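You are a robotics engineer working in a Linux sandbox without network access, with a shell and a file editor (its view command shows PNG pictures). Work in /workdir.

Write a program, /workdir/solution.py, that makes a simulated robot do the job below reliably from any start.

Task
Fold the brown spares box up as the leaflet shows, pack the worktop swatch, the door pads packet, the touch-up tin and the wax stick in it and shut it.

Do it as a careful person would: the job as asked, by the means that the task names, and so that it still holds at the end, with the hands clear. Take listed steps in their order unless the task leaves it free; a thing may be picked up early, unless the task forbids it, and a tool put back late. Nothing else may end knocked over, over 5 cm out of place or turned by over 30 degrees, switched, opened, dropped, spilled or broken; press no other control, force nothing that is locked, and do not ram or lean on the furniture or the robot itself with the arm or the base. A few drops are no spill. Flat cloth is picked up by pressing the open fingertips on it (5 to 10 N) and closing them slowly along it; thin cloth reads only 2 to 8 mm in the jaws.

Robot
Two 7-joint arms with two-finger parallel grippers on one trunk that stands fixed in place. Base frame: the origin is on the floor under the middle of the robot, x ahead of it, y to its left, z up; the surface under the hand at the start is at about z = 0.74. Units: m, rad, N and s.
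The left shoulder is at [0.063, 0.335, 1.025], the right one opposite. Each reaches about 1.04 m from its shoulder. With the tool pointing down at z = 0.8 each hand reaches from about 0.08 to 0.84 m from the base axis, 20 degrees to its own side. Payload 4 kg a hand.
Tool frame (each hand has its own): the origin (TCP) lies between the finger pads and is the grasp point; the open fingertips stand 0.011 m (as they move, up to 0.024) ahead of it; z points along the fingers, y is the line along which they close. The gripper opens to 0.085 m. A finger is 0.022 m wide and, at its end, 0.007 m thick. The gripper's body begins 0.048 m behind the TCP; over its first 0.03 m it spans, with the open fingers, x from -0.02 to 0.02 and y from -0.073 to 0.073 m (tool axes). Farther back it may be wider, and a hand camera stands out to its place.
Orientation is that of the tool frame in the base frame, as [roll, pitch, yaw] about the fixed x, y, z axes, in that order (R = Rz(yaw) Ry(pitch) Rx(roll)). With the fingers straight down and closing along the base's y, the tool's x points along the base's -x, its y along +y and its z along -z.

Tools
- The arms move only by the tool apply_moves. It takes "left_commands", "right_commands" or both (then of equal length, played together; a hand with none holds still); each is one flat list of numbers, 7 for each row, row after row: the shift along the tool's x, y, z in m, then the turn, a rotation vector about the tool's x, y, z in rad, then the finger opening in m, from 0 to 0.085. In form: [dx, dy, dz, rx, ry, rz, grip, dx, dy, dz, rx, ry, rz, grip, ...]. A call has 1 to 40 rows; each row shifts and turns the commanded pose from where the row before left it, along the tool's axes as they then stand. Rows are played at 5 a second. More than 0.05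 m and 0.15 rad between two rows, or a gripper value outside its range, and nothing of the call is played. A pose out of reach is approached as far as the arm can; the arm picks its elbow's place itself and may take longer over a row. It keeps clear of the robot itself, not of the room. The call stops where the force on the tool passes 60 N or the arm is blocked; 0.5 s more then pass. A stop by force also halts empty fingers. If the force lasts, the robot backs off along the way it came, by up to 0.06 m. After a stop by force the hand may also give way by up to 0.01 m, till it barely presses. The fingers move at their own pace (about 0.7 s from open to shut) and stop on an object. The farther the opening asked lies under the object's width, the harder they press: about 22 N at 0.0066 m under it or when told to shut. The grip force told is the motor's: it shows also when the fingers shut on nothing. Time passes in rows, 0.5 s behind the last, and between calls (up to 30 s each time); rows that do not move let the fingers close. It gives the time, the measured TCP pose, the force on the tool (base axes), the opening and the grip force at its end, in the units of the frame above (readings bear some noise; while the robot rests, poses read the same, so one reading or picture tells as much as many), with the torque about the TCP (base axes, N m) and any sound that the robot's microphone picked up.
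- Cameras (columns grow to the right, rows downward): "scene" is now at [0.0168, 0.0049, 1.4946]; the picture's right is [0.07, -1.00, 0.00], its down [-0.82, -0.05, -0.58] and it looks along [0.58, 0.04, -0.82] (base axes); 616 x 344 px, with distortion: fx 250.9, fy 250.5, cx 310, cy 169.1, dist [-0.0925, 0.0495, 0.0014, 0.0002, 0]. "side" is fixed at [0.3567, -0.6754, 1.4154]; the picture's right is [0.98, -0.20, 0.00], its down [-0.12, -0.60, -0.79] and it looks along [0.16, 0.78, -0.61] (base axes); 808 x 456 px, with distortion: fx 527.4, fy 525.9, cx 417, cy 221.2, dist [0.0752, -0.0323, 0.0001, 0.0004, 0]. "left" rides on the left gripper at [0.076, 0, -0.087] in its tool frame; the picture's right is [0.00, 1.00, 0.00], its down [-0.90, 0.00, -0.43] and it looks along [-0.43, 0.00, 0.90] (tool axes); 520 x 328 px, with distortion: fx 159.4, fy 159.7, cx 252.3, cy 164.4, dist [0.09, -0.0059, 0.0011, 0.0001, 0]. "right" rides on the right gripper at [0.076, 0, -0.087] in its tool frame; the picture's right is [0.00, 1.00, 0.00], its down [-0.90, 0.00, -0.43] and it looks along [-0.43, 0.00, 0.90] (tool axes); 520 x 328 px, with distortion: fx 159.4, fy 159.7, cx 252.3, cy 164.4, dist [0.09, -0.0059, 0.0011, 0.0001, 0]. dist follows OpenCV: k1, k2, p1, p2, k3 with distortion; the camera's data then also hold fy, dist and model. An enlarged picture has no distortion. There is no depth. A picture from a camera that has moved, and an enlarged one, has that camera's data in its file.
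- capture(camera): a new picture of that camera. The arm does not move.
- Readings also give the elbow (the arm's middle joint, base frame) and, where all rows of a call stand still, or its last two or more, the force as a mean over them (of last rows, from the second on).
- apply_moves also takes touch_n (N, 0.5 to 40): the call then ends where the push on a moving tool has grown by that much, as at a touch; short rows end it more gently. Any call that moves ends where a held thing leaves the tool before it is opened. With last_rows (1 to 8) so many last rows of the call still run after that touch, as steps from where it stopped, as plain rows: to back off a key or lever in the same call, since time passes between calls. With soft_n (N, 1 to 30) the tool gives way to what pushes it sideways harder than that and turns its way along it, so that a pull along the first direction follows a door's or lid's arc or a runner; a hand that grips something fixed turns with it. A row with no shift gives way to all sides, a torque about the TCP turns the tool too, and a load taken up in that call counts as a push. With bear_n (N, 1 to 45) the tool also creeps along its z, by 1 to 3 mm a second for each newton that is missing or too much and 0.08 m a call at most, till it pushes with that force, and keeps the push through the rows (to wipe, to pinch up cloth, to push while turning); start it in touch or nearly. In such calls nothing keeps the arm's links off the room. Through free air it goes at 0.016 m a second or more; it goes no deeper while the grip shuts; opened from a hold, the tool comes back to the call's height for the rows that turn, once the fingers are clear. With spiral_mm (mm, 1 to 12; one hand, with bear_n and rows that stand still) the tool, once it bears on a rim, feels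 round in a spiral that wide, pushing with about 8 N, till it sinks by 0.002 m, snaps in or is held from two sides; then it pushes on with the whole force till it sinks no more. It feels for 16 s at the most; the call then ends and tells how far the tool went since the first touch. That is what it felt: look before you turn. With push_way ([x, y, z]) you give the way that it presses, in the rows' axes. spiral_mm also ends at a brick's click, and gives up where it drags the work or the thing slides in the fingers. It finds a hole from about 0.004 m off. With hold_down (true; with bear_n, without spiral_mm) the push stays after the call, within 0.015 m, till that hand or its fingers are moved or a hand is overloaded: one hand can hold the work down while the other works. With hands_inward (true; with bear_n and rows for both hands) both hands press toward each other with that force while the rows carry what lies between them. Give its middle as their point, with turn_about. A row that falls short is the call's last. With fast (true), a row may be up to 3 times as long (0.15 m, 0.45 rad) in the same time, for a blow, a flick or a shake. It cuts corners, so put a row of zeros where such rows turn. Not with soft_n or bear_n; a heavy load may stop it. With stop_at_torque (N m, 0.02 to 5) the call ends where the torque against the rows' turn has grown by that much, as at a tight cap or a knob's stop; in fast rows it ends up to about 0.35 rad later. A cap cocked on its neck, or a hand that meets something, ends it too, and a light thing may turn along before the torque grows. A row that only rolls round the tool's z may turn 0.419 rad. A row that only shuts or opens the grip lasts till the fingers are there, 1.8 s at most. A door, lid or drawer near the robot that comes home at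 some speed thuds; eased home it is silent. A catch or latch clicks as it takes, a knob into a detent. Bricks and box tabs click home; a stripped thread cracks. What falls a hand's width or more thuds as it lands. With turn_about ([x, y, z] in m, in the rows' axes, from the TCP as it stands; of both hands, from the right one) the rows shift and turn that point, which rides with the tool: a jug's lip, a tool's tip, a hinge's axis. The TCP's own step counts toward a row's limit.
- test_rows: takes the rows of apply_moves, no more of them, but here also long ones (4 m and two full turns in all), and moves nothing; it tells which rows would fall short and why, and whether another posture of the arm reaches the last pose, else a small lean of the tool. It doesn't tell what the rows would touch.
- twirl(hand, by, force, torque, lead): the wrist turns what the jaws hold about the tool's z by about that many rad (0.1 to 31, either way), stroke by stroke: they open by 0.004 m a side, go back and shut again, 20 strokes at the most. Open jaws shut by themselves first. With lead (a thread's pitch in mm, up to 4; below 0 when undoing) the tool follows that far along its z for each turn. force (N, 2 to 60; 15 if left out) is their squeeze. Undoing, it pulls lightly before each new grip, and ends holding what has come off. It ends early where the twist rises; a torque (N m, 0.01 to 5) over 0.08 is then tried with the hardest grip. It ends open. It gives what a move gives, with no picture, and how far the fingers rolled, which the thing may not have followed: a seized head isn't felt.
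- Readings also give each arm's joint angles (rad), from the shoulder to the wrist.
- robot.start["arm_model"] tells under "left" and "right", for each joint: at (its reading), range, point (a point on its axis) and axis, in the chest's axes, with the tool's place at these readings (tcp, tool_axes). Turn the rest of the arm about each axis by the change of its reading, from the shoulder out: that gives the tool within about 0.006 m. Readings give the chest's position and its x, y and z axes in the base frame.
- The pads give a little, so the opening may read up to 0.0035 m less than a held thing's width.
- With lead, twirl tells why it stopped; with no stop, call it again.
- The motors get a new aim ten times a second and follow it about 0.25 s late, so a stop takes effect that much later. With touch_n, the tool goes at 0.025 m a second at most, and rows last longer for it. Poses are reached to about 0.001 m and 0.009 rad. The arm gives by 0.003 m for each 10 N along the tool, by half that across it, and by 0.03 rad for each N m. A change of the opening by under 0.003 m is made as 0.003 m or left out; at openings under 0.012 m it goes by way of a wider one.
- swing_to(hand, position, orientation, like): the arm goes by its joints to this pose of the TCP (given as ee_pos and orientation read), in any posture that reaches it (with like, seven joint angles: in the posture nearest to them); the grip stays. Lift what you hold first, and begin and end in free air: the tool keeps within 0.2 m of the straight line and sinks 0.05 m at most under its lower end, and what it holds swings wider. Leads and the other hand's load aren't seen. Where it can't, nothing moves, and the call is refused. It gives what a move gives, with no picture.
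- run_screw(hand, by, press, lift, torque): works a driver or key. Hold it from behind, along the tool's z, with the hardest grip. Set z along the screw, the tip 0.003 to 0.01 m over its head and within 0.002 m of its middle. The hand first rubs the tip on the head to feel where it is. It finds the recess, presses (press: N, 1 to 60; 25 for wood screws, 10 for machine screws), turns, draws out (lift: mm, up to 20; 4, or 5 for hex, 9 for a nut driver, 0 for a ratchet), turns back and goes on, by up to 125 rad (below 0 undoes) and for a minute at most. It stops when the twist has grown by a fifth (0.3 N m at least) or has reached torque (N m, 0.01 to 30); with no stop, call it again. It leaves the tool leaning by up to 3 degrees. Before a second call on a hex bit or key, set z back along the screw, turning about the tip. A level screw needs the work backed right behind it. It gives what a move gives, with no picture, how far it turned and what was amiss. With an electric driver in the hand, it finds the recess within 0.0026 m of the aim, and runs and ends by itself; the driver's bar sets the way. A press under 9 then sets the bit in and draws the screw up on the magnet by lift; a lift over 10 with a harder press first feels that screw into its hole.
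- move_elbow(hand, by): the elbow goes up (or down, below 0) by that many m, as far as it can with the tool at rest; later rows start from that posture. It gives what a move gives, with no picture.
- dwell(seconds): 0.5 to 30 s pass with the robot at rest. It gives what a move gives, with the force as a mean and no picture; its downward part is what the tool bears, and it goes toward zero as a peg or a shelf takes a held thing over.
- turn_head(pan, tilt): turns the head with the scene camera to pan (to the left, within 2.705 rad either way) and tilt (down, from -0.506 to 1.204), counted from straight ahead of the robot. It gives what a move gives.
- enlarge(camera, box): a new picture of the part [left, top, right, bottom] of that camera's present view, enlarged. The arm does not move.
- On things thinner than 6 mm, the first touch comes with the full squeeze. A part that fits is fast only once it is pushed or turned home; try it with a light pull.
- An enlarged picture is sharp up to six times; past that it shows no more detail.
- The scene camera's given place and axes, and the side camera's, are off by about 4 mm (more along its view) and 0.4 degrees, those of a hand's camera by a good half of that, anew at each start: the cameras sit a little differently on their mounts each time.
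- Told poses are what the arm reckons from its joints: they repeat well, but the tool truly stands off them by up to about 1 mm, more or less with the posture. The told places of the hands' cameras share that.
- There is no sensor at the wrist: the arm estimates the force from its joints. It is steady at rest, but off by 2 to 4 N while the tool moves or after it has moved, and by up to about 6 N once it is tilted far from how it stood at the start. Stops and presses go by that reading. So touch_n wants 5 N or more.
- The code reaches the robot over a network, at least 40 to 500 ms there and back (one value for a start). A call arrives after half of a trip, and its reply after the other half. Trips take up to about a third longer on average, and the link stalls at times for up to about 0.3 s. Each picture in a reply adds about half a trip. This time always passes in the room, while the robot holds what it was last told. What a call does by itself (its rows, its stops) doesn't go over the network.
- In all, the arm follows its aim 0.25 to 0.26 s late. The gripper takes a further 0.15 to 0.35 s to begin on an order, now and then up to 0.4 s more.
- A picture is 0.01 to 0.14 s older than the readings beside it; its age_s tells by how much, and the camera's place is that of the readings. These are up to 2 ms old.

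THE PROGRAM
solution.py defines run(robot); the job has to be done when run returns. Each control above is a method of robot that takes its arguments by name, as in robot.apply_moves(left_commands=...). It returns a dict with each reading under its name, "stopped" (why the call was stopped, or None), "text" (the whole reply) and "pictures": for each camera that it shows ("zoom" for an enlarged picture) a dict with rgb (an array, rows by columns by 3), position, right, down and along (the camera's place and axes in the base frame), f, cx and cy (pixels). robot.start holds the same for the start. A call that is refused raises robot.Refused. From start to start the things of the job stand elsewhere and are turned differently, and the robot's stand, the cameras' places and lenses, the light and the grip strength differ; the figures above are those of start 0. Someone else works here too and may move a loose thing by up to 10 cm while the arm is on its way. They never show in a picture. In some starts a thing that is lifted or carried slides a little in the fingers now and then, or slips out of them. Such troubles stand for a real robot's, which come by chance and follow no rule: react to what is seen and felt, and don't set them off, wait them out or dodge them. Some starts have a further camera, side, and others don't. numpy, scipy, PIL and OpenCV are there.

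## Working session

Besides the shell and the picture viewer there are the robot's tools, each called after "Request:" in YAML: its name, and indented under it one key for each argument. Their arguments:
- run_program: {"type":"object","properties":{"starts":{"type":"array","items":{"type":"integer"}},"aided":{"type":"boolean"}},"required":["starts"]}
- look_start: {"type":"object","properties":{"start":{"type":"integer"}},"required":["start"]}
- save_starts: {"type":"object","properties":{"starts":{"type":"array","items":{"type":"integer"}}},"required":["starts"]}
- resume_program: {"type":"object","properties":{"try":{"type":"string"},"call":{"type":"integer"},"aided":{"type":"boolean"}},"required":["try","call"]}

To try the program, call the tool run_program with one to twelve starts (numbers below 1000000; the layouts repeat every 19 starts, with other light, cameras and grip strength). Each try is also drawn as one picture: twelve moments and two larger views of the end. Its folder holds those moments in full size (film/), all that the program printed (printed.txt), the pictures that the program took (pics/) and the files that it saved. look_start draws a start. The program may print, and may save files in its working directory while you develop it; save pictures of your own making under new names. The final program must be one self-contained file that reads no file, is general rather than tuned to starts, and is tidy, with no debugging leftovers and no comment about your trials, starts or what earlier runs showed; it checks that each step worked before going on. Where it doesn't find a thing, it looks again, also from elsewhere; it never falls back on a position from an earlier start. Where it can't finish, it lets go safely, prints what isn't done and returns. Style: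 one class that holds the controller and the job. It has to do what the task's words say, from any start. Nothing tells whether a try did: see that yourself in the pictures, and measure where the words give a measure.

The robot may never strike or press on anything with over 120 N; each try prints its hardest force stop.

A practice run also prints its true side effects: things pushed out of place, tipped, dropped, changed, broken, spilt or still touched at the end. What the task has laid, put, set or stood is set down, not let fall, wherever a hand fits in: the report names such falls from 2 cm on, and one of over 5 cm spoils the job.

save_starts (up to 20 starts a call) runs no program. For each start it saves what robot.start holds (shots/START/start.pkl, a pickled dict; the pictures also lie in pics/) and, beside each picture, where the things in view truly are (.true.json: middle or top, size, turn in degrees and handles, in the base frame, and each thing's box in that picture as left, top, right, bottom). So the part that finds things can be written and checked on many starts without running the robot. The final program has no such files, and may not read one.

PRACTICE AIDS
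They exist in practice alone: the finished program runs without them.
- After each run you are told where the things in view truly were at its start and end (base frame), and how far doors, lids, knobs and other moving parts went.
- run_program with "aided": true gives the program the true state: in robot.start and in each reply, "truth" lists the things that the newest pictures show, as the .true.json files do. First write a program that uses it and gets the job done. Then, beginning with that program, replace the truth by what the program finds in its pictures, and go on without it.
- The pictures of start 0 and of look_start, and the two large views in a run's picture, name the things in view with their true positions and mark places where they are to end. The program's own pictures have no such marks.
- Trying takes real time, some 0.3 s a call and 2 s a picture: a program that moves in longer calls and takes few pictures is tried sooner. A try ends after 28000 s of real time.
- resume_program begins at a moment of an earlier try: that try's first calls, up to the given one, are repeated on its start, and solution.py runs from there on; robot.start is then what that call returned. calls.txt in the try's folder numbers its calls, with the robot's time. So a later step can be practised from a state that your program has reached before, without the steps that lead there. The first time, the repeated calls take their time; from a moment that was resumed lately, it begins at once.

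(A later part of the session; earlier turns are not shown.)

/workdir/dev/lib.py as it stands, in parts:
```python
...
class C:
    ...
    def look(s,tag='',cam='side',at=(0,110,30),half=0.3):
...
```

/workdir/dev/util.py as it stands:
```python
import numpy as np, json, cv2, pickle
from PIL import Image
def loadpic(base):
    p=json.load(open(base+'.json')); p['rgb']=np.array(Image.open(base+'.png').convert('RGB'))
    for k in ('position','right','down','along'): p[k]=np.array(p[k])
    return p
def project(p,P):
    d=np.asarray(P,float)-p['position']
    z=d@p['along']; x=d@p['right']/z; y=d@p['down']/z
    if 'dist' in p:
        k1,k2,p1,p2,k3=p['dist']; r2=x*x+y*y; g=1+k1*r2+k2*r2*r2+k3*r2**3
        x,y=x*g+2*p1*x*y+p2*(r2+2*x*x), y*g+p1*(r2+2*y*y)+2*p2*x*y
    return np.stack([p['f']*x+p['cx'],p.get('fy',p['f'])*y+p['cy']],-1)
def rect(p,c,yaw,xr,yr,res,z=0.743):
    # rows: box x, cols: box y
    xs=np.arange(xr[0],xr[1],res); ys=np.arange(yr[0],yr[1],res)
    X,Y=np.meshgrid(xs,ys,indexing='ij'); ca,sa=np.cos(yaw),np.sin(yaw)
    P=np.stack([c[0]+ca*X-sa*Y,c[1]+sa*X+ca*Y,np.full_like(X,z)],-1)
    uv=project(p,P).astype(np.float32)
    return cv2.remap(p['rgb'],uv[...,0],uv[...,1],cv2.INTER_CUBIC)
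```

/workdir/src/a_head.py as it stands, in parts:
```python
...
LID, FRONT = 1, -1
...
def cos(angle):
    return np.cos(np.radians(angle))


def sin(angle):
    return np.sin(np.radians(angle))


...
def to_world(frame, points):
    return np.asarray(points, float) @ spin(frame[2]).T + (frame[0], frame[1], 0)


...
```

View /tmp/m.png

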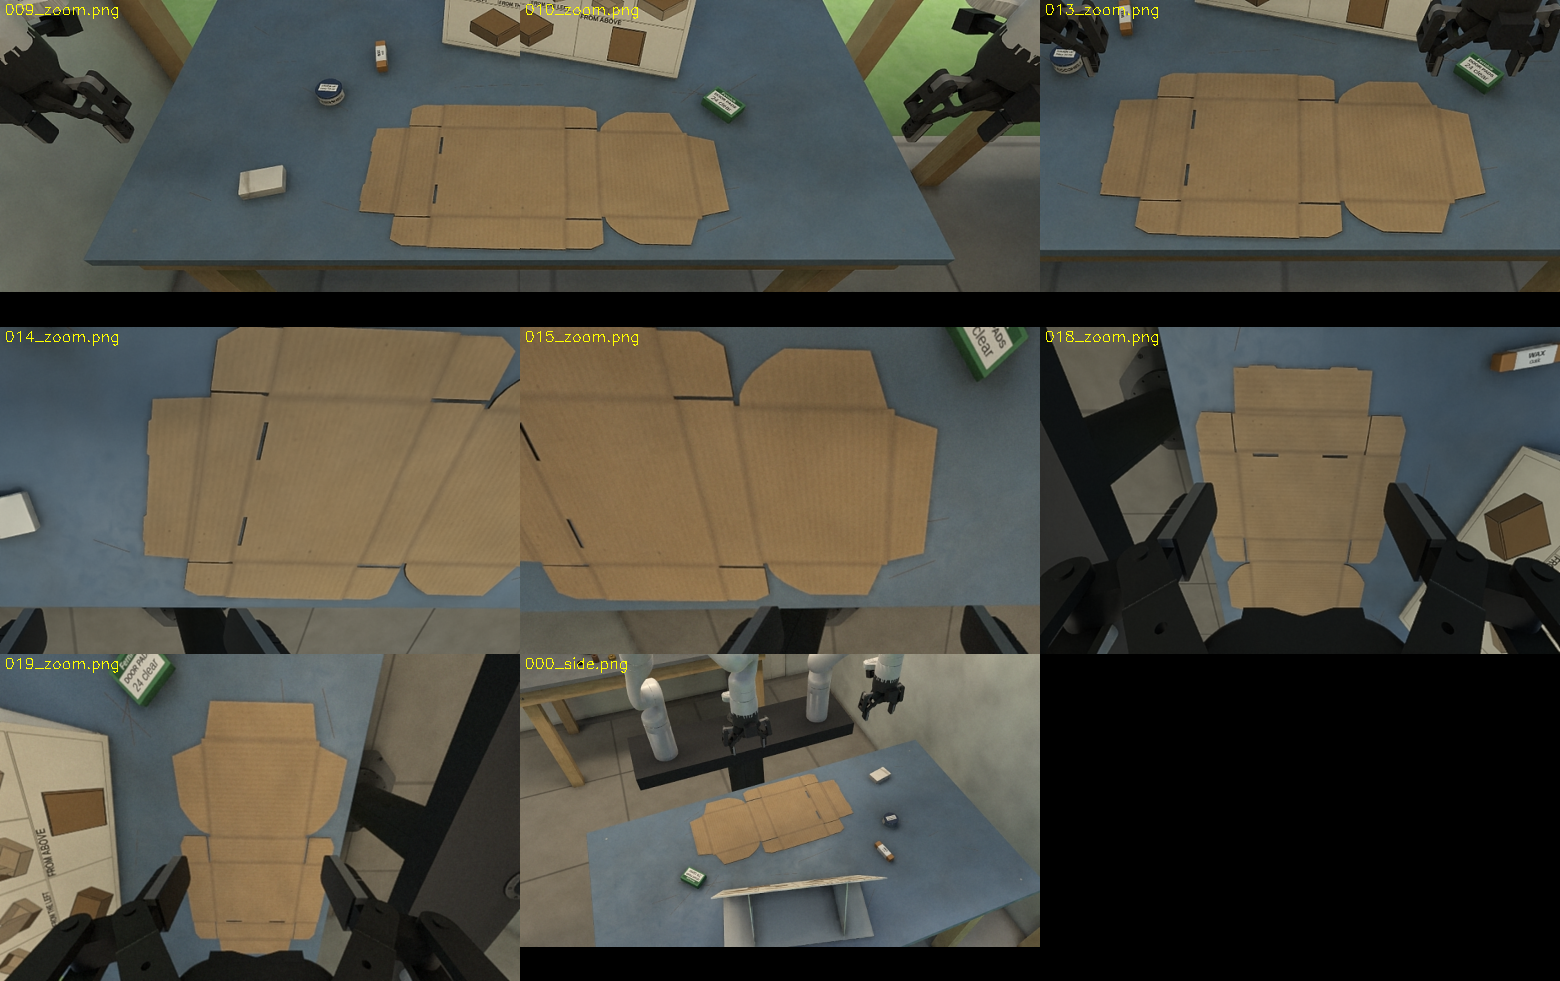

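View /workdir/dev/plan.png

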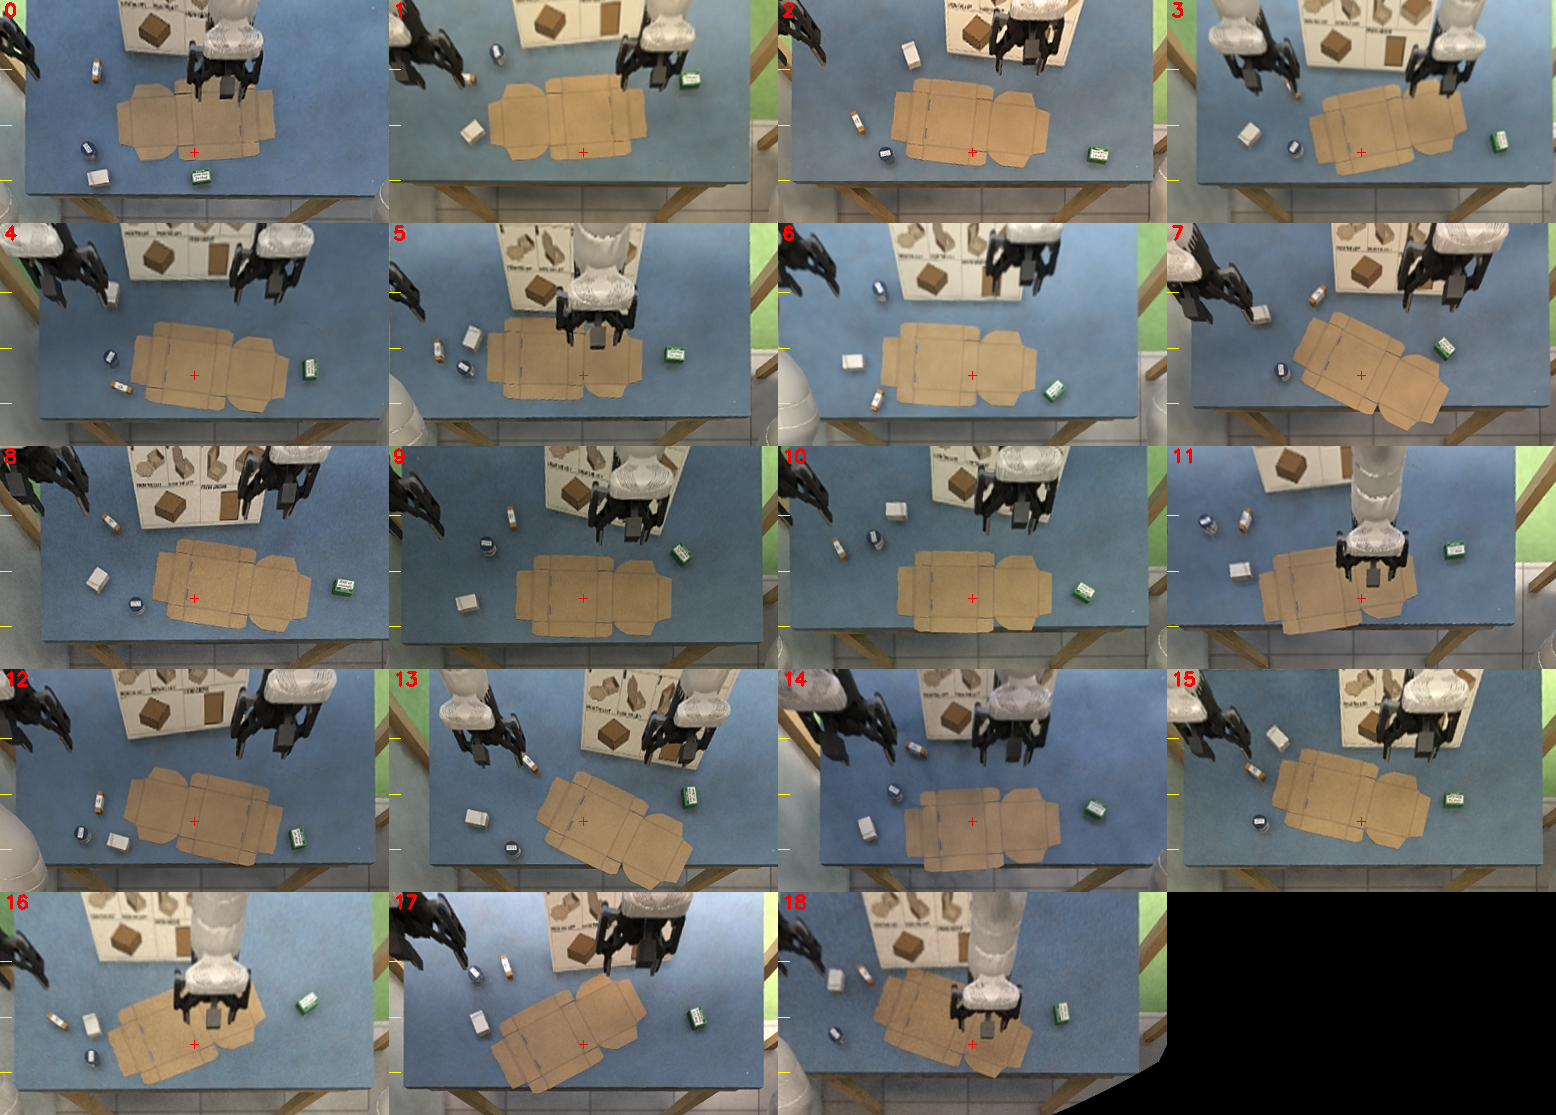

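```bash
cd /workdir; cat dev/plan.py
```

```text
import sys; sys.path.insert(0,'dev')
from util import *
import glob
tiles=[]
for n in range(19):
    p=loadpic(f'shots/{n}/pics/000_scene')
    im=rect(p,(0,0),0,(0.25,1.05),(-0.7,0.7),0.0036,0.74)[::-1,::-1].copy()
    def px(x,y): return int((0.7-y)/0.0036),int((1.05-x)/0.0036)
    for x in (0.4,0.6,0.8): cv2.line(im,px(x,0.7),px(x,0.66),(255,255,0),1)
    cv2.drawMarker(im,px(0.5,0),(255,0,0),cv2.MARKER_CROSS,8)
    cv2.putText(im,str(n),(4,16),0,0.6,(255,0,0),2)
    tiles.append(im)
tiles.append(tiles[0]*0)
Image.fromarray(np.vstack([np.hstack(tiles[i*4:i*4+4]) for i in range(5)])).save('dev/plan.png')
```

Request:
run_program:
  starts: [1900,1907,1911,1913,1917,1918]
  aided: true

```text
start 1900: the program ran to its end; ended at 25 s after 19 calls; force stops 0; side effects: none; picture: runs/048_start1900/film.png
truly, at the start (base frame, m): brown spares box middle [0.621, -0.084, 0.741], turned 4.0 degrees; worktop swatch middle [0.398, 0.33, 0.75], turned 101.0 degrees; brown spares box inside top [0.62, -0.082, 0.743], turned 4.0 degrees; door pads packet middle [0.408, -0.028, 0.75], turned -81.0 degrees; touch-up tin middle [0.495, 0.364, 0.753], turned -145.0 degrees; wax stick middle [0.777, 0.34, 0.749], turned -5.0 degrees; brown spares box left side middle [0.502, -0.092, 0.741], turned to 0.0 degrees (shut 90.0, open 0.0); brown spares box left back ear middle [0.494, 0.021, 0.741], turned to 0.0 degrees (shut 90.0, open 0.0); brown spares box left front ear middle [0.509, -0.204, 0.741], turned to -0.0 degrees (shut 90.0, open 0.0); brown spares box lid flap middle [0.598, 0.243, 0.741], turned to 0.0 degrees (shut 90.0, open 0.0); brown spares box left lid wing middle [0.497, 0.135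, 0.741], turned to 0.0 degrees (shut 90.0, open 0.0); brown spares box back wall middle [0.613, 0.03, 0.741], turned to -0.0 degrees (shut 90.0, open 0.0); brown spares box front wall middle [0.628, -0.198, 0.741], turned to -0.0 degrees (shut 90.0, open 0.0); brown spares box wall top middle [0.63, -0.228, 0.741], turned to -0.0 degrees (shut 90.0, open 0.0); brown spares box lid middle [0.605, 0.139, 0.741], turned to 0.0 degrees (shut 90.0, open 0.0); brown spares box inner wall middle [0.632, -0.259, 0.741], turned to -0.0 degrees (shut 90.0, open 0.0)
truly, at the end (base frame, m): brown spares box middle [0.621, -0.084, 0.741], turned 4.0 degrees; worktop swatch middle [0.398, 0.33, 0.75], turned 101.0 degrees; brown spares box inside top [0.62, -0.082, 0.743], turned 4.0 degrees; door pads packet middle [0.408, -0.028, 0.75], turned -81.0 degrees; touch-up tin middle [0.495, 0.364, 0.753], turned -145.0 degrees; wax stick middle [0.777, 0.34, 0.749], turned -5.0 degrees; brown spares box left front ear middle [0.509, -0.204, 0.741], turned to -0.0 degrees (shut 90.0, open 0.0); brown spares box lid flap middle [0.598, 0.243, 0.741], turned to 0.0 degrees (shut 90.0, open 0.0); brown spares box front wall middle [0.628, -0.198, 0.741], turned to -0.0 degrees (shut 90.0, open 0.0); brown spares box lid middle [0.605, 0.139, 0.741], turned to 0.0 degrees (shut 90.0, open 0.0); brown spares box wall top middle [0.63, -0.228, 0.741], turned to -0.0 degrees (shut 90.0, open 0.0); brown spares box left lid wing middle [0.497, 0.135, 0.741], turned to 0.0 degrees (shut 90.0, open 0.0); brown spares box inner wall middle [0.632, -0.259, 0.741], turned to -0.0 degrees (shut 90.0, open 0.0); brown spares box left side middle [0.502, -0.092, 0.741], turned to 0.0 degrees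 (shut 90.0, open 0.0); brown spares box right lid wing middle [0.713, 0.15, 0.741], turned to 0.0 degrees (shut 90.0, open 0.0); brown spares box back wall middle [0.613, 0.03, 0.741], turned to -0.0 degrees (shut 90.0, open 0.0)
truly, parts that move: brown spares box left side turns from 90 (shut) to 0 (open) degrees: 0 at the start, 0 to 0 on the way, 0 at the end; brown spares box left back ear turns from 90 (shut) to 0 (open) degrees: 0 at the start, 0 to 0 on the way, 0 at the end; brown spares box left front ear turns from 90 (shut) to 0 (open) degrees: -0 at the start, -0 to -0 on the way, -0 at the end; brown spares box lid flap turns from 90 (shut) to 0 (open) degrees: 0 at the start, 0 to 0 on the way, 0 at the end; brown spares box left lid wing turns from 90 (shut) to 0 (open) degrees: 0 at the start, 0 to 0 on the way, 0 at the end; brown spares box back wall turns from 90 (shut) to 0 (open) degrees: -0 at the start, -0 to -0 on the way, -0 at the end; brown spares box front wall turns from 90 (shut) to 0 (open) degrees: -0 at the start, -0 to -0 on the way, -0 at the end; brown spares box wall top turns from 90 (shut) to 0 (open) degrees: -0 at the start, -0 to -0 on the way, -0 at the end
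6.4 [-0.632  0.232 -0.201  1.752  0.049  1.166  0.415] Pose(tcp=array([400. , 500.3, 260.6]), turn=array([9.12523786e-05, 1.14591462e-01, 9.12523898e-02]), grip=85, force=None)
13.2 [-0.6    0.229 -0.161  1.758  0.035  1.161  0.426] Pose(tcp=array([ 400. , -499.8,  260. ]), turn=array([-0.22918312, -0.00082337, -0.20584224]), grip=85, force=None)
23.5 [ 0.297  0.552  0.072  1.375 -0.038  1.211 -1.796] [ 0.311  0.55   0.093  1.377 -0.045  1.215 -1.789]

start 1907: the program ran to its end; ended at 23 s after 19 calls; force stops 0; side effects: none; picture: runs/048_start1907/film.png
truly, at the start (base frame, m): brown spares box middle [0.552, 0.017, 0.741], turned 154.0 degrees; worktop swatch middle [0.72, 0.349, 0.75], turned -79.0 degrees; brown spares box inside top [0.551, 0.015, 0.743], turned 154.0 degrees; door pads packet middle [0.598, -0.31, 0.75], turned 44.0 degrees; touch-up tin middle [0.514, 0.268, 0.753], turned 5.0 degrees; wax stick middle [0.789, 0.141, 0.749], turned 139.0 degrees; brown spares box back wall middle [0.501, -0.085, 0.741], turned to -0.0 degrees (shut 90.0, open 0.0); brown spares box left back ear middle [0.609, -0.137, 0.741], turned to 0.0 degrees (shut 90.0, open 0.0); brown spares box lid middle [0.453, -0.183, 0.741], turned to -0.0 degrees (shut 90.0, open 0.0); brown spares box left lid wing middle [0.548, -0.234, 0.741], turned to 0.0 degrees (shut 90.0, open 0.0); brown spares box left side middle [0.659, -0.036, 0.741], turned to -0.0 degrees (shut 90.0, open 0.0); brown spares box right back ear middle [0.396, -0.031, 0.741], turned to 0.0 degrees (shut 90.0, open 0.0); brown spares box right lid wing middle [0.354, -0.138, 0.741], turned to 0.0 degrees (shut 90.0, open 0.0); brown spares box lid flap middle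 [0.406, -0.276, 0.741], turned to 0.0 degrees (shut 90.0, open 0.0); brown spares box right side middle [0.446, 0.07, 0.741], turned to -0.0 degrees (shut 90.0, open 0.0); brown spares box right front ear middle [0.496, 0.171, 0.741], turned to -0.0 degrees (shut 90.0, open 0.0)
truly, at the end (base frame, m): brown spares box middle [0.552, 0.017, 0.741], turned 154.0 degrees; worktop swatch middle [0.72, 0.349, 0.75], turned -79.0 degrees; brown spares box inside top [0.551, 0.015, 0.743], turned 154.0 degrees; door pads packet middle [0.598, -0.31, 0.75], turned 44.0 degrees; touch-up tin middle [0.514, 0.268, 0.753], turned 5.0 degrees; wax stick middle [0.789, 0.141, 0.749], turned 139.0 degrees; brown spares box left lid wing middle [0.548, -0.234, 0.741], turned to 0.0 degrees (shut 90.0, open 0.0); brown spares box right front ear middle [0.496, 0.171, 0.741], turned to -0.0 degrees (shut 90.0, open 0.0); brown spares box inner wall middle [0.63, 0.174, 0.741], turned to -0.0 degrees (shut 90.0, open 0.0); brown spares box wall top middle [0.617, 0.147, 0.741], turned to -0.0 degrees (shut 90.0, open 0.0); brown spares box left back ear middle [0.609, -0.137, 0.741], turned to 0.0 degrees (shut 90.0, open 0.0); brown spares box front wall middle [0.603, 0.119, 0.741], turned to -0.0 degrees (shut 90.0, open 0.0); brown spares box lid middle [0.453, -0.183, 0.741], turned to -0.0 degrees (shut 90.0, open 0.0); brown spares box back wall middle [0.501, -0.085, 0.741], turned to -0.0 degrees (shut 90.0, open 0.0); brown spares box lid flap middle [0.406, -0.276, 0.741], turned to 0.0 degrees (shut 90.0, open 0.0); brown spares box right side middle [0.446, 0.07, 0.741], turned to -0.0 degrees (shut 90.0, open 0.0)
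truly, parts that move: brown spares box back wall turns from 90 (shut) to 0 (open) degrees: -0 at the start, -0 to -0 on the way, -0 at the end; brown spares box left back ear turns from 90 (shut) to 0 (open) degrees: 0 at the start, 0 to 0 on the way, 0 at the end; brown spares box lid turns from 90 (shut) to 0 (open) degrees: -0 at the start, -0 to -0 on the way, -0 at the end; brown spares box left lid wing turns from 90 (shut) to 0 (open) degrees: 0 at the start, 0 to 0 on the way, 0 at the end; brown spares box left side turns from 90 (shut) to 0 (open) degrees: -0 at the start, -0 to -0 on the way, -0 at the end; brown spares box right back ear turns from 90 (shut) to 0 (open) degrees: 0 at the start, 0 to 0 on the way, 0 at the end; brown spares box right lid wing turns from 90 (shut) to 0 (open) degrees: 0 at the start, 0 to 0 on the way, 0 at the end; brown spares box lid flap turns from 90 (shut) to 0 (open) degrees: 0 at the start, 0 to 0 on the way, 0 at the end
7.0 [-0.667  0.23  -0.241  1.756  0.054  1.159  0.414] Pose(tcp=array([399.8, 500.6, 260.4]), turn=array([-0.22959481, -0.22835692,  0.20675952]), grip=85, force=None)
13.7 [-0.595  0.225 -0.155  1.759  0.038  1.155  0.428] Pose(tcp=array([ 399.9, -500.3,  260.1]), turn=array([-1.36878625e-04, -1.71887193e-01,  9.12524658e-02]), grip=85, force=None)
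21.9 [ 0.298  0.546  0.066  1.391 -0.033  1.215 -1.806] [ 0.29   0.536  0.059  1.398 -0.038  1.21  -1.799]

start 1911: the program ran to its end; ended at 24 s after 19 calls; force stops 0; side effects: none; picture: runs/048_start1911/film.png
truly, at the start (base frame, m): brown spares box middle [0.521, 0.159, 0.741], turned -172.0 degrees; worktop swatch middle [0.582, 0.429, 0.75], turned -84.0 degrees; brown spares box inside top [0.521, 0.157, 0.743], turned -172.0 degrees; door pads packet middle [0.65, -0.327, 0.75], turned -84.0 degrees; touch-up tin middle [0.745, 0.543, 0.753], turned -67.0 degrees; wax stick middle [0.762, 0.412, 0.749], turned -21.0 degrees; brown spares box right lid wing middle [0.446, -0.081, 0.741], turned to 0.0 degrees (shut 90.0, open 0.0); brown spares box right back ear middle [0.419, 0.03, 0.741], turned to 0.0 degrees (shut 90.0, open 0.0); brown spares box lid middle [0.553, -0.062, 0.741], turned to 0.0 degrees (shut 90.0, open 0.0); brown spares box back wall middle [0.537, 0.045, 0.741], turned to -0.0 degrees (shut 90.0, open 0.0); brown spares box lid flap middle [0.567, -0.166, 0.741], turned to 0.0 degrees (shut 90.0, open 0.0); brown spares box inner wall middle [0.496, 0.332, 0.741], turned to -0.0 degrees (shut 90.0, open 0.0); brown spares box wall top middle [0.5, 0.302, 0.741], turned to -0.0 degrees (shut 90.0, open 0.0); brown spares box left lid wing middle [0.66, -0.051, 0.741], turned to 0.0 degrees (shut 90.0, open 0.0); brown spares box right side middle [0.403, 0.142, 0.741], turned to -0.0 degrees (shut 90.0, open 0.0); brown spares box left back ear middle [0.655, 0.064, 0.741], turned to 0.0 degrees (shut 90.0, open 0.0)
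truly, at the end (base frame, m): brown spares box middle [0.521, 0.159, 0.741], turned -172.0 degrees; worktop swatch middle [0.582, 0.429, 0.75], turned -84.0 degrees; brown spares box inside top [0.521, 0.157, 0.743], turned -172.0 degrees; door pads packet middle [0.65, -0.327, 0.75], turned -84.0 degrees; touch-up tin middle [0.745, 0.543, 0.753], turned -67.0 degrees; wax stick middle [0.762, 0.412, 0.749], turned -21.0 degrees; brown spares box lid flap middle [0.567, -0.166, 0.741], turned to 0.0 degrees (shut 90.0, open 0.0); brown spares box front wall middle [0.505, 0.272, 0.741], turned to -0.0 degrees (shut 90.0, open 0.0); brown spares box wall top middle [0.5, 0.302, 0.741], turned to -0.0 degrees (shut 90.0, open 0.0); brown spares box left side middle [0.639, 0.175, 0.741], turned to 0.0 degrees (shut 90.0, open 0.0); brown spares box right side middle [0.403, 0.142, 0.741], turned to -0.0 degrees (shut 90.0, open 0.0); brown spares box left front ear middle [0.623, 0.287, 0.741], turned to -0.0 degrees (shut 90.0, open 0.0); brown spares box inner wall middle [0.496, 0.332, 0.741], turned to -0.0 degrees (shut 90.0, open 0.0); brown spares box right lid wing middle [0.446, -0.081, 0.741], turned to 0.0 degrees (shut 90.0, open 0.0); brown spares box lid middle [0.553, -0.062, 0.741], turned to 0.0 degrees (shut 90.0, open 0.0); brown spares box right front ear middle [0.387, 0.253, 0.741], turned to -0.0 degrees (shut 90.0, open 0.0)
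truly, parts that move: brown spares box right lid wing turns from 90 (shut) to 0 (open) degrees: 0 at the start, 0 to 0 on the way, 0 at the end; brown spares box right back ear turns from 90 (shut) to 0 (open) degrees: 0 at the start, 0 to 0 on the way, 0 at the end; brown spares box lid turns from 90 (shut) to 0 (open) degrees: 0 at the start, 0 to 0 on the way, 0 at the end; brown spares box back wall turns from 90 (shut) to 0 (open) degrees: -0 at the start, -0 to -0 on the way, -0 at the end; brown spares box lid flap turns from 90 (shut) to 0 (open) degrees: 0 at the start, 0 to 0 on the way, 0 at the end; brown spares box inner wall turns from 90 (shut) to 0 (open) degrees: -0 at the start, -0 to -0 on the way, -0 at the end; brown spares box wall top turns from 90 (shut) to 0 (open) degrees: -0 at the start, -0 to -0 on the way, -0 at the end; brown spares box left lid wing turns from 90 (shut) to 0 (open) degrees: 0 at the start, 0 to 0 on the way, 0 at the end
8.9 [-0.609  0.227 -0.175  1.759  0.042  1.159  0.421] Pose(tcp=array([399.8, 499.4, 260.5]), turn=array([ 0.11456822, -0.114638  ,  0.02311002]), grip=85, force=None)
15.5 [-0.592  0.229 -0.155  1.756  0.04   1.164  0.428] Pose(tcp=array([ 399.6, -500. ,  259.9]), turn=array([0.11464249, 0.17181906, 0.03430031]), grip=85, force=None)
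23.1 [ 0.298  0.471  0.04   1.513 -0.019  1.159 -1.826] [ 0.29   0.469  0.024  1.511 -0.009  1.157 -1.84 ]

start 1913: the program ran to its end; ended at 22 s after 19 calls; force stops 0; side effects: none; picture: runs/048_start1913/film.png
truly, at the start (base frame, m): brown spares box middle [0.497, -0.052, 0.741], turned 154.0 degrees; worktop swatch middle [0.505, 0.372, 0.75], turned -102.0 degrees; brown spares box inside top [0.496, -0.054, 0.743], turned 154.0 degrees; door pads packet middle [0.583, -0.382, 0.75], turned 8.0 degrees; touch-up tin middle [0.395, 0.245, 0.753], turned -90.0 degrees; wax stick middle [0.703, 0.188, 0.749], turned -135.0 degrees; brown spares box back wall middle [0.447, -0.155, 0.741], turned to -0.0 degrees (shut 90.0, open 0.0); brown spares box right back ear middle [0.341, -0.102, 0.741], turned to 0.0 degrees (shut 90.0, open 0.0); brown spares box right side middle [0.39, 0.0, 0.741], turned to -0.0 degrees (shut 90.0, open 0.0); brown spares box left back ear middle [0.555, -0.206, 0.741], turned to 0.0 degrees (shut 90.0, open 0.0); brown spares box inner wall middle [0.574, 0.106, 0.741], turned to -0.0 degrees (shut 90.0, open 0.0); brown spares box lid middle [0.4, -0.253, 0.741], turned to -0.0 degrees (shut 90.0, open 0.0); brown spares box left side middle [0.604, -0.104, 0.741], turned to -0.0 degrees (shut 90.0, open 0.0); brown spares box right lid wing middle [0.301, -0.209, 0.741], turned to 0.0 degrees (shut 90.0, open 0.0); brown spares box front wall middle [0.547, 0.05, 0.741], turned to -0.0 degrees (shut 90.0, open 0.0); brown spares box right front ear middle [0.439, 0.101, 0.741], turned to -0.0 degrees (shut 90.0, open 0.0)
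truly, at the end (base frame, m): brown spares box middle [0.497, -0.052, 0.741], turned 154.0 degrees; worktop swatch middle [0.505, 0.372, 0.75], turned -102.0 degrees; brown spares box inside top [0.496, -0.054, 0.743], turned 154.0 degrees; door pads packet middle [0.583, -0.382, 0.75], turned 8.0 degrees; touch-up tin middle [0.395, 0.245, 0.753], turned -90.0 degrees; wax stick middle [0.703, 0.188, 0.749], turned -135.0 degrees; brown spares box left back ear middle [0.555, -0.206, 0.741], turned to 0.0 degrees (shut 90.0, open 0.0); brown spares box back wall middle [0.447, -0.155, 0.741], turned to -0.0 degrees (shut 90.0, open 0.0); brown spares box left lid wing middle [0.496, -0.304, 0.741], turned to 0.0 degrees (shut 90.0, open 0.0); brown spares box lid middle [0.4, -0.253, 0.741], turned to -0.0 degrees (shut 90.0, open 0.0); brown spares box right front ear middle [0.439, 0.101, 0.741], turned to -0.0 degrees (shut 90.0, open 0.0); brown spares box inner wall middle [0.574, 0.106, 0.741], turned to -0.0 degrees (shut 90.0, open 0.0); brown spares box wall top middle [0.56, 0.078, 0.741], turned to -0.0 degrees (shut 90.0, open 0.0); brown spares box left side middle [0.604, -0.104, 0.741], turned to -0.0 degrees (shut 90.0, open 0.0); brown spares box front wall middle [0.547, 0.05, 0.741], turned to -0.0 degrees (shut 90.0, open 0.0); brown spares box right back ear middle [0.341, -0.102, 0.741], turned to 0.0 degrees (shut 90.0, open 0.0)
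truly, parts that move: brown spares box back wall turns from 90 (shut) to 0 (open) degrees: -0 at the start, -0 to -0 on the way, -0 at the end; brown spares box right back ear turns from 90 (shut) to 0 (open) degrees: 0 at the start, 0 to 0 on the way, 0 at the end; brown spares box right side turns from 90 (shut) to 0 (open) degrees: -0 at the start, -0 to -0 on the way, -0 at the end; brown spares box left back ear turns from 90 (shut) to 0 (open) degrees: 0 at the start, 0 to 0 on the way, 0 at the end; brown spares box inner wall turns from 90 (shut) to 0 (open) degrees: -0 at the start, -0 to -0 on the way, -0 at the end; brown spares box lid turns from 90 (shut) to 0 (open) degrees: -0 at the start, -0 to -0 on the way, -0 at the end; brown spares box left side turns from 90 (shut) to 0 (open) degrees: -0 at the start, -0 to -0 on the way, -0 at the end; brown spares box right lid wing turns from 90 (shut) to 0 (open) degrees: 0 at the start, 0 to 0 on the way, 0 at the end
7.1 [-0.649  0.234 -0.23   1.754  0.061  1.162  0.396] Pose(tcp=array([399.9, 499.7, 259.8]), turn=array([ 0.22904624,  0.17225083, -0.09056419]), grip=85, force=None)
13.6 [-0.63   0.229 -0.202  1.758  0.051  1.159  0.408] Pose(tcp=array([ 400.2, -500. ,  260.3]), turn=array([-0.17197859, -0.11431719,  0.09159575]), grip=85, force=None)
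21.2 [ 0.283  0.415 -0.007  1.599  0.002  1.124 -1.859] [ 0.276  0.419 -0.017  1.595  0.007  1.131 -1.869]

start 1917: the program ran to its end; ended at 25 s after 19 calls; force stops 0; side effects: none; picture: runs/048_start1917/film.png
truly, at the start (base frame, m): brown spares box middle [0.51, 0.115, 0.741], turned -152.0 degrees; worktop swatch middle [0.569, 0.366, 0.75], turned 22.0 degrees; brown spares box inside top [0.511, 0.114, 0.743], turned -152.0 degrees; door pads packet middle [0.589, -0.402, 0.75], turned -162.0 degrees; touch-up tin middle [0.737, 0.379, 0.753], turned -136.0 degrees; wax stick middle [0.77, 0.272, 0.749], turned 19.0 degrees; brown spares box inner wall middle [0.428, 0.271, 0.741], turned to -0.0 degrees (shut 90.0, open 0.0); brown spares box wall top middle [0.442, 0.244, 0.741], turned to -0.0 degrees (shut 90.0, open 0.0); brown spares box front wall middle [0.456, 0.216, 0.741], turned to -0.0 degrees (shut 90.0, open 0.0); brown spares box right back ear middle [0.457, -0.04, 0.741], turned to 0.0 degrees (shut 90.0, open 0.0); brown spares box left front ear middle [0.563, 0.27, 0.741], turned to -0.0 degrees (shut 90.0, open 0.0); brown spares box right lid wing middle [0.519, -0.136, 0.741], turned to 0.0 degrees (shut 90.0, open 0.0); brown spares box right front ear middle [0.352, 0.159, 0.741], turned to -0.0 degrees (shut 90.0, open 0.0); brown spares box back wall middle [0.563, 0.014, 0.741], turned to -0.0 degrees (shut 90.0, open 0.0); brown spares box right side middle [0.404, 0.06, 0.741], turned to 0.0 degrees (shut 90.0, open 0.0); brown spares box lid middle [0.614, -0.082, 0.741], turned to 0.0 degrees (shut 90.0, open 0.0)
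truly, at the end (base frame, m): brown spares box middle [0.51, 0.115, 0.741], turned -152.0 degrees; worktop swatch middle [0.569, 0.366, 0.75], turned 22.0 degrees; brown spares box inside top [0.511, 0.114, 0.743], turned -152.0 degrees; door pads packet middle [0.589, -0.402, 0.75], turned -162.0 degrees; touch-up tin middle [0.737, 0.379, 0.753], turned -136.0 degrees; wax stick middle [0.77, 0.272, 0.749], turned 19.0 degrees; brown spares box front wall middle [0.456, 0.216, 0.741], turned to -0.0 degrees (shut 90.0, open 0.0); brown spares box right lid wing middle [0.519, -0.136, 0.741], turned to 0.0 degrees (shut 90.0, open 0.0); brown spares box wall top middle [0.442, 0.244, 0.741], turned to -0.0 degrees (shut 90.0, open 0.0); brown spares box left front ear middle [0.563, 0.27, 0.741], turned to -0.0 degrees (shut 90.0, open 0.0); brown spares box inner wall middle [0.428, 0.271, 0.741], turned to -0.0 degrees (shut 90.0, open 0.0); brown spares box left side middle [0.615, 0.171, 0.741], turned to 0.0 degrees (shut 90.0, open 0.0); brown spares box lid flap middle [0.662, -0.175, 0.741], turned to 0.0 degrees (shut 90.0, open 0.0); brown spares box lid middle [0.614, -0.082, 0.741], turned to 0.0 degrees (shut 90.0, open 0.0); brown spares box right front ear middle [0.352, 0.159, 0.741], turned to -0.0 degrees (shut 90.0, open 0.0); brown spares box right back ear middle [0.457, -0.04, 0.741], turned to 0.0 degrees (shut 90.0, open 0.0)
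truly, parts that move: brown spares box inner wall turns from 90 (shut) to 0 (open) degrees: -0 at the start, -0 to -0 on the way, -0 at the end; brown spares box wall top turns from 90 (shut) to 0 (open) degrees: -0 at the start, -0 to -0 on the way, -0 at the end; brown spares box front wall turns from 90 (shut) to 0 (open) degrees: -0 at the start, -0 to -0 on the way, -0 at the end; brown spares box right back ear turns from 90 (shut) to 0 (open) degrees: 0 at the start, 0 to 0 on the way, 0 at the end; brown spares box left front ear turns from 90 (shut) to 0 (open) degrees: -0 at the start, -0 to -0 on the way, -0 at the end; brown spares box right lid wing turns from 90 (shut) to 0 (open) degrees: 0 at the start, 0 to 0 on the way, 0 at the end; brown spares box right front ear turns from 90 (shut) to 0 (open) degrees: -0 at the start, -0 to -0 on the way, -0 at the end; brown spares box back wall turns from 90 (shut) to 0 (open) degrees: -0 at the start, -0 to -0 on the way, -0 at the end
6.5 [-0.654  0.234 -0.234  1.754  0.059  1.162  0.4  ] Pose(tcp=array([399.9, 499.9, 259.8]), turn=array([ 0.171864  ,  0.11466105, -0.02299537]), grip=85, force=None)
13.3 [-0.609  0.229 -0.176  1.758  0.044  1.159  0.417] Pose(tcp=array([ 400. , -500.3,  259.7]), turn=array([-1.14591559e-01,  6.79130535e-05,  3.39564815e-02]), grip=85, force=None)
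23.5 [ 0.29   0.445  0.012  1.552 -0.005  1.147 -1.843] [ 0.293  0.445  0.021  1.55  -0.012  1.147 -1.841]

start 1918: the program ran to its end; ended at 26 s after 19 calls; force stops 0; side effects: none; picture: runs/048_start1918/film.png
truly, at the start (base frame, m): brown spares box middle [0.597, 0.139, 0.741], turned 161.0 degrees; worktop swatch middle [0.714, 0.485, 0.75], turned 174.0 degrees; brown spares box inside top [0.596, 0.138, 0.743], turned 161.0 degrees; door pads packet middle [0.603, -0.314, 0.75], turned 9.0 degrees; touch-up tin middle [0.52, 0.479, 0.753], turned 41.0 degrees; wax stick middle [0.737, 0.379, 0.749], turned -143.0 degrees; brown spares box right lid wing middle [0.42, -0.039, 0.741], turned to 0.0 degrees (shut 90.0, open 0.0); brown spares box lid middle [0.523, -0.072, 0.741], turned to 0.0 degrees (shut 90.0, open 0.0); brown spares box lid flap middle [0.489, -0.17, 0.741], turned to 0.0 degrees (shut 90.0, open 0.0); brown spares box right back ear middle [0.447, 0.072, 0.741], turned to 0.0 degrees (shut 90.0, open 0.0); brown spares box back wall middle [0.559, 0.031, 0.741], turned to -0.0 degrees (shut 90.0, open 0.0); brown spares box left lid wing middle [0.624, -0.111, 0.741], turned to 0.0 degrees (shut 90.0, open 0.0); brown spares box right front ear middle [0.522, 0.285, 0.741], turned to -0.0 degrees (shut 90.0, open 0.0); brown spares box left back ear middle [0.672, -0.006, 0.741], turned to 0.0 degrees (shut 90.0, open 0.0); brown spares box right side middle [0.485, 0.179, 0.741], turned to 0.0 degrees (shut 90.0, open 0.0); brown spares box inner wall middle [0.655, 0.305, 0.741], turned to -0.0 degrees (shut 90.0, open 0.0)
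truly, at the end (base frame, m): brown spares box middle [0.597, 0.139, 0.741], turned 161.0 degrees; worktop swatch middle [0.714, 0.485, 0.75], turned 174.0 degrees; brown spares box inside top [0.596, 0.138, 0.743], turned 161.0 degrees; door pads packet middle [0.603, -0.314, 0.75], turned 9.0 degrees; touch-up tin middle [0.52, 0.479, 0.753], turned 41.0 degrees; wax stick middle [0.737, 0.379, 0.749], turned -143.0 degrees; brown spares box lid flap middle [0.489, -0.17, 0.741], turned to 0.0 degrees (shut 90.0, open 0.0); brown spares box right side middle [0.485, 0.179, 0.741], turned to 0.0 degrees (shut 90.0, open 0.0); brown spares box front wall middle [0.635, 0.247, 0.741], turned to -0.0 degrees (shut 90.0, open 0.0); brown spares box right front ear middle [0.522, 0.285, 0.741], turned to -0.0 degrees (shut 90.0, open 0.0); brown spares box left lid wing middle [0.624, -0.111, 0.741], turned to 0.0 degrees (shut 90.0, open 0.0); brown spares box wall top middle [0.645, 0.276, 0.741], turned to -0.0 degrees (shut 90.0, open 0.0); brown spares box lid middle [0.523, -0.072, 0.741], turned to 0.0 degrees (shut 90.0, open 0.0); brown spares box inner wall middle [0.655, 0.305, 0.741], turned to -0.0 degrees (shut 90.0, open 0.0); brown spares box back wall middle [0.559, 0.031, 0.741], turned to -0.0 degrees (shut 90.0, open 0.0); brown spares box right back ear middle [0.447, 0.072, 0.741], turned to 0.0 degrees (shut 90.0, open 0.0)
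truly, parts that move: brown spares box right lid wing turns from 90 (shut) to 0 (open) degrees: 0 at the start, 0 to 0 on the way, 0 at the end; brown spares box lid turns from 90 (shut) to 0 (open) degrees: 0 at the start, 0 to 0 on the way, 0 at the end; brown spares box lid flap turns from 90 (shut) to 0 (open) degrees: 0 at the start, 0 to 0 on the way, 0 at the end; brown spares box right back ear turns from 90 (shut) to 0 (open) degrees: 0 at the start, 0 to 0 on the way, 0 at the end; brown spares box back wall turns from 90 (shut) to 0 (open) degrees: -0 at the start, -0 to -0 on the way, -0 at the end; brown spares box left lid wing turns from 90 (shut) to 0 (open) degrees: 0 at the start, 0 to 0 on the way, 0 at the end; brown spares box right front ear turns from 90 (shut) to 0 (open) degrees: -0 at the start, -0 to -0 on the way, -0 at the end; brown spares box left back ear turns from 90 (shut) to 0 (open) degrees: 0 at the start, 0 to 0 on the way, 0 at the end
9.8 [-0.588  0.227 -0.152  1.758  0.038  1.159  0.422] Pose(tcp=array([400. , 499.5, 260.2]), turn=array([ 0.11454593,  0.05747812, -0.09113757]), grip=85, force=None)
16.5 [-0.592  0.23  -0.155  1.754  0.038  1.166  0.429] Pose(tcp=array([ 399.6, -499.5,  260.3]), turn=array([ 0.22866851,  0.28729875, -0.20469719]), grip=85, force=None)
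24.8 [ 0.29   0.55   0.059  1.374 -0.031  1.216 -1.799] [ 0.291  0.553  0.068  1.37  -0.037  1.216 -1.799]
```

```bash
cd /workdir; cat > dev/vv.py <<'E'
import pickle,glob,numpy as np,cv2
rows=[]
for f in sorted(glob.glob('runs/04[78]*/views.pkl')):
    D,T=pickle.load(open(f,'rb'))
    a=np.hstack([v[1] for v in D['table']]); a=cv2.resize(a,(820,230),interpolation=cv2.INTER_AREA)
    b=[cv2.resize(v[1],(366,230),interpolation=cv2.INTER_AREA) for v in (D['near'][1],D['turned'][1])]
    rows.append(np.hstack([a]+b))
cv2.imwrite('/tmp/m.png',np.vstack(rows[1:])[:,:,::-1])
E
python dev/vv.py
```

```text
(no output)
```

View /tmp/m.png

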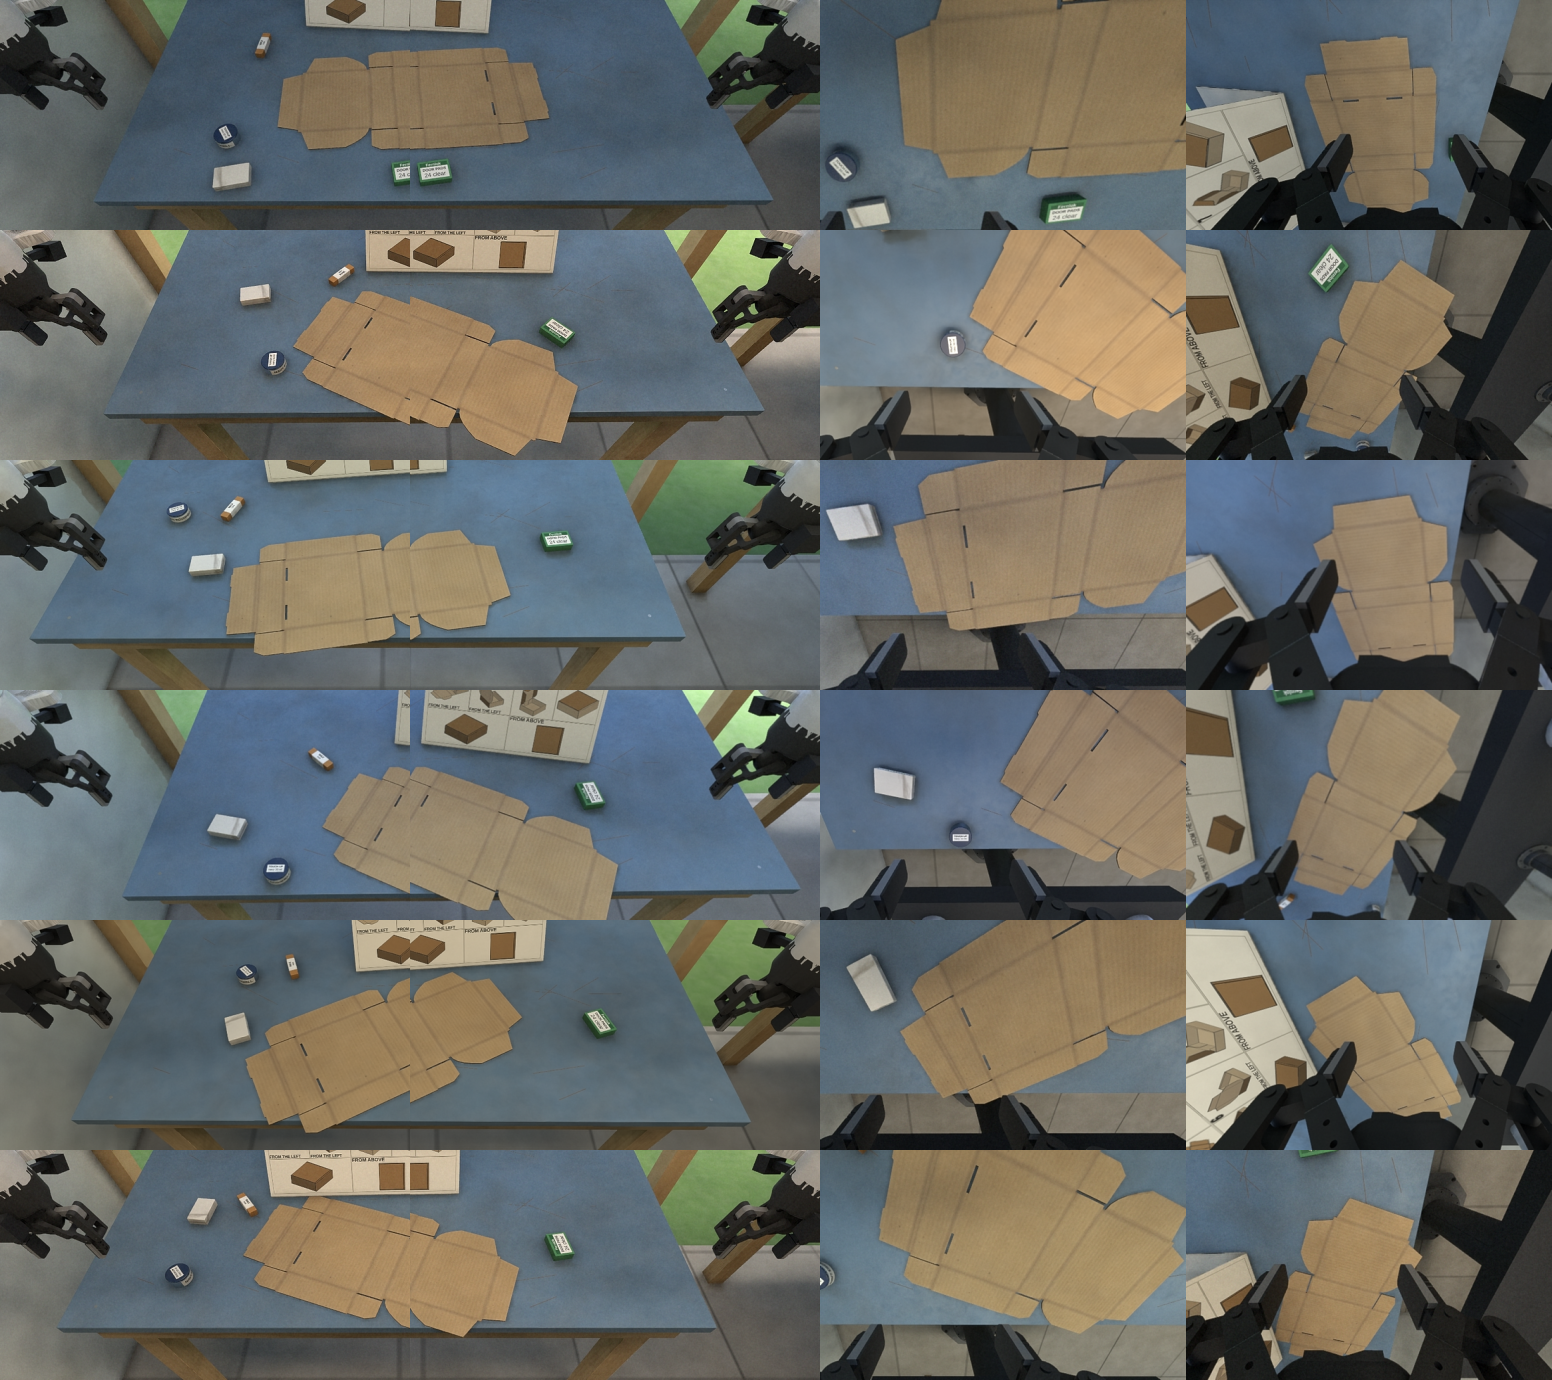

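```bash
cd /workdir
cat > dev/stat.py <<'E'
import sys; sys.path.insert(0,'dev')
from util import *
import glob
np.set_printoptions(precision=2,suppress=True,linewidth=200)
out={}
for n in range(19):
    st=pickle.load(open(f'shots/{n}/start.pkl','rb'))
    T={}
    for f in glob.glob(f'shots/{n}/pics/*.true.json'):
        j=json.load(open(f)); j=j if isinstance(j,list) else j.get('things',j)
        for x in j: T[x['name']]=x
    b=T['brown spares box']; a=np.radians(b['yaw']); R=np.array([[np.cos(a),-np.sin(a),0],[np.sin(a),np.cos(a),0],[0,0,1]])
    for cam in ('scene','left','right'):
        p=loadpic(f'shots/{n}/pics/000_{cam}'); im=p['rgb'].astype(float)
        w=np.log((im[...,0]+10)/(im[...,2]+10)); br=im.max(2)>60
        c=w[(w>0.3)&br]; t=w[(w<-0.1)&br]
        g=np.log((im[...,1]+10)**2/((im[...,0]+10)*(im[...,2]+10)))/2
        out.setdefault(cam,[]).append((np.median(c),np.median(t),np.median(g[(w>0.3)&br]),np.median(g[(w<-0.1)&br]),np.median(im[...,0][(w>0.3)&br]),np.median(im[...,2][(w<-0.1)&br])))
for k,v in out.items(): v=np.array(v); print(k,v.min(0),np.median(v,0),v.max(0))
E
python dev/stat.py
```

```text
scene [  0.34  -0.35   0.02  -0.01 104.    94.  ] [  0.47  -0.25   0.07   0.02 140.   123.  ] [  0.52  -0.12   0.36   0.05 172.   153.  ]
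left [  0.33  -0.37   0.01  -0.02 122.    86.  ] [  0.5   -0.22   0.06   0.02 156.   119.  ] [  0.59  -0.11   0.08   0.04 204.   140.  ]
right [  0.36  -0.38   0.03  -0.01 118.    86.  ] [  0.48  -0.22   0.06   0.02 155.   126.  ] [  0.54  -0.14   0.09   0.05 226.   203.  ]
```

```bash
cd /workdir; cat > dev/rv.py <<'E'
import pickle,glob,numpy as np,cv2,sys
exec(open('src/a_head.py').read())
def truepose(T):
    parts={'lid':(0,223.2),'lid flap':(0,328.3),'inner wall':(0,-174.9),'front wall':(0,-114.1),'back wall':(0,114.15)}
    b=T['brown spares box']; P=[(0,0)];Q=[b['centre'][:2]]
    for k,p in parts.items():
        if 'brown spares box '+k in T: P.append(p);Q.append(T['brown spares box '+k]['centre'][:2])
    P=np.array(P,float);Q=np.array(Q)*1000
    r=least_squares(lambda v:(to_world(v,np.c_[P,P[:,0]*0])[:,:2]-Q).ravel(),[*Q[0],b['yaw']])
    return r.x,np.abs(r.fun).max()
if __name__=='__main__':
    tiles=[]
    for f,k,i in (('runs/047_start9','near',0),):
        D,T=pickle.load(open(f+'/views.pkl','rb')); pose,e=truepose(T); print(pose,e)
        for k,i,xr,yr in (('turned',0,(-160,160),(-215,100)),('turned',1,(-160,160),(60,375))):
            name,rgb,o,ax,fo,c=D[k][i]
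            X,Y=np.meshgrid(np.arange(*xr,0.42),np.arange(*yr,0.42)); P=to_world(pose,np.stack([X,Y,X*0+3],-1))
            r=(P-o)@ax.T; uv=(r[...,:2]/r[...,2:]*fo+c).astype(np.float32)
            im=cv2.remap(rgb,uv,None,cv2.INTER_CUBIC)
            for x in range(-150,151,50): cv2.line(im,(int((x-xr[0])/.42),0),(int((x-xr[0])/.42),10),(255,255,0))
            for y in range(-200,400,50): cv2.putText(im,'-%d'%y,(0,int((y-yr[0])/.42)+4),0,.4,(255,255,0))
            tiles.append(im)
    cv2.imwrite('/tmp/m.png',np.hstack(tiles)[:,:,::-1])
E
python dev/rv.py
```

```text
[514.58298975  31.25503779 178.55502594] 0.9005797293980891
```

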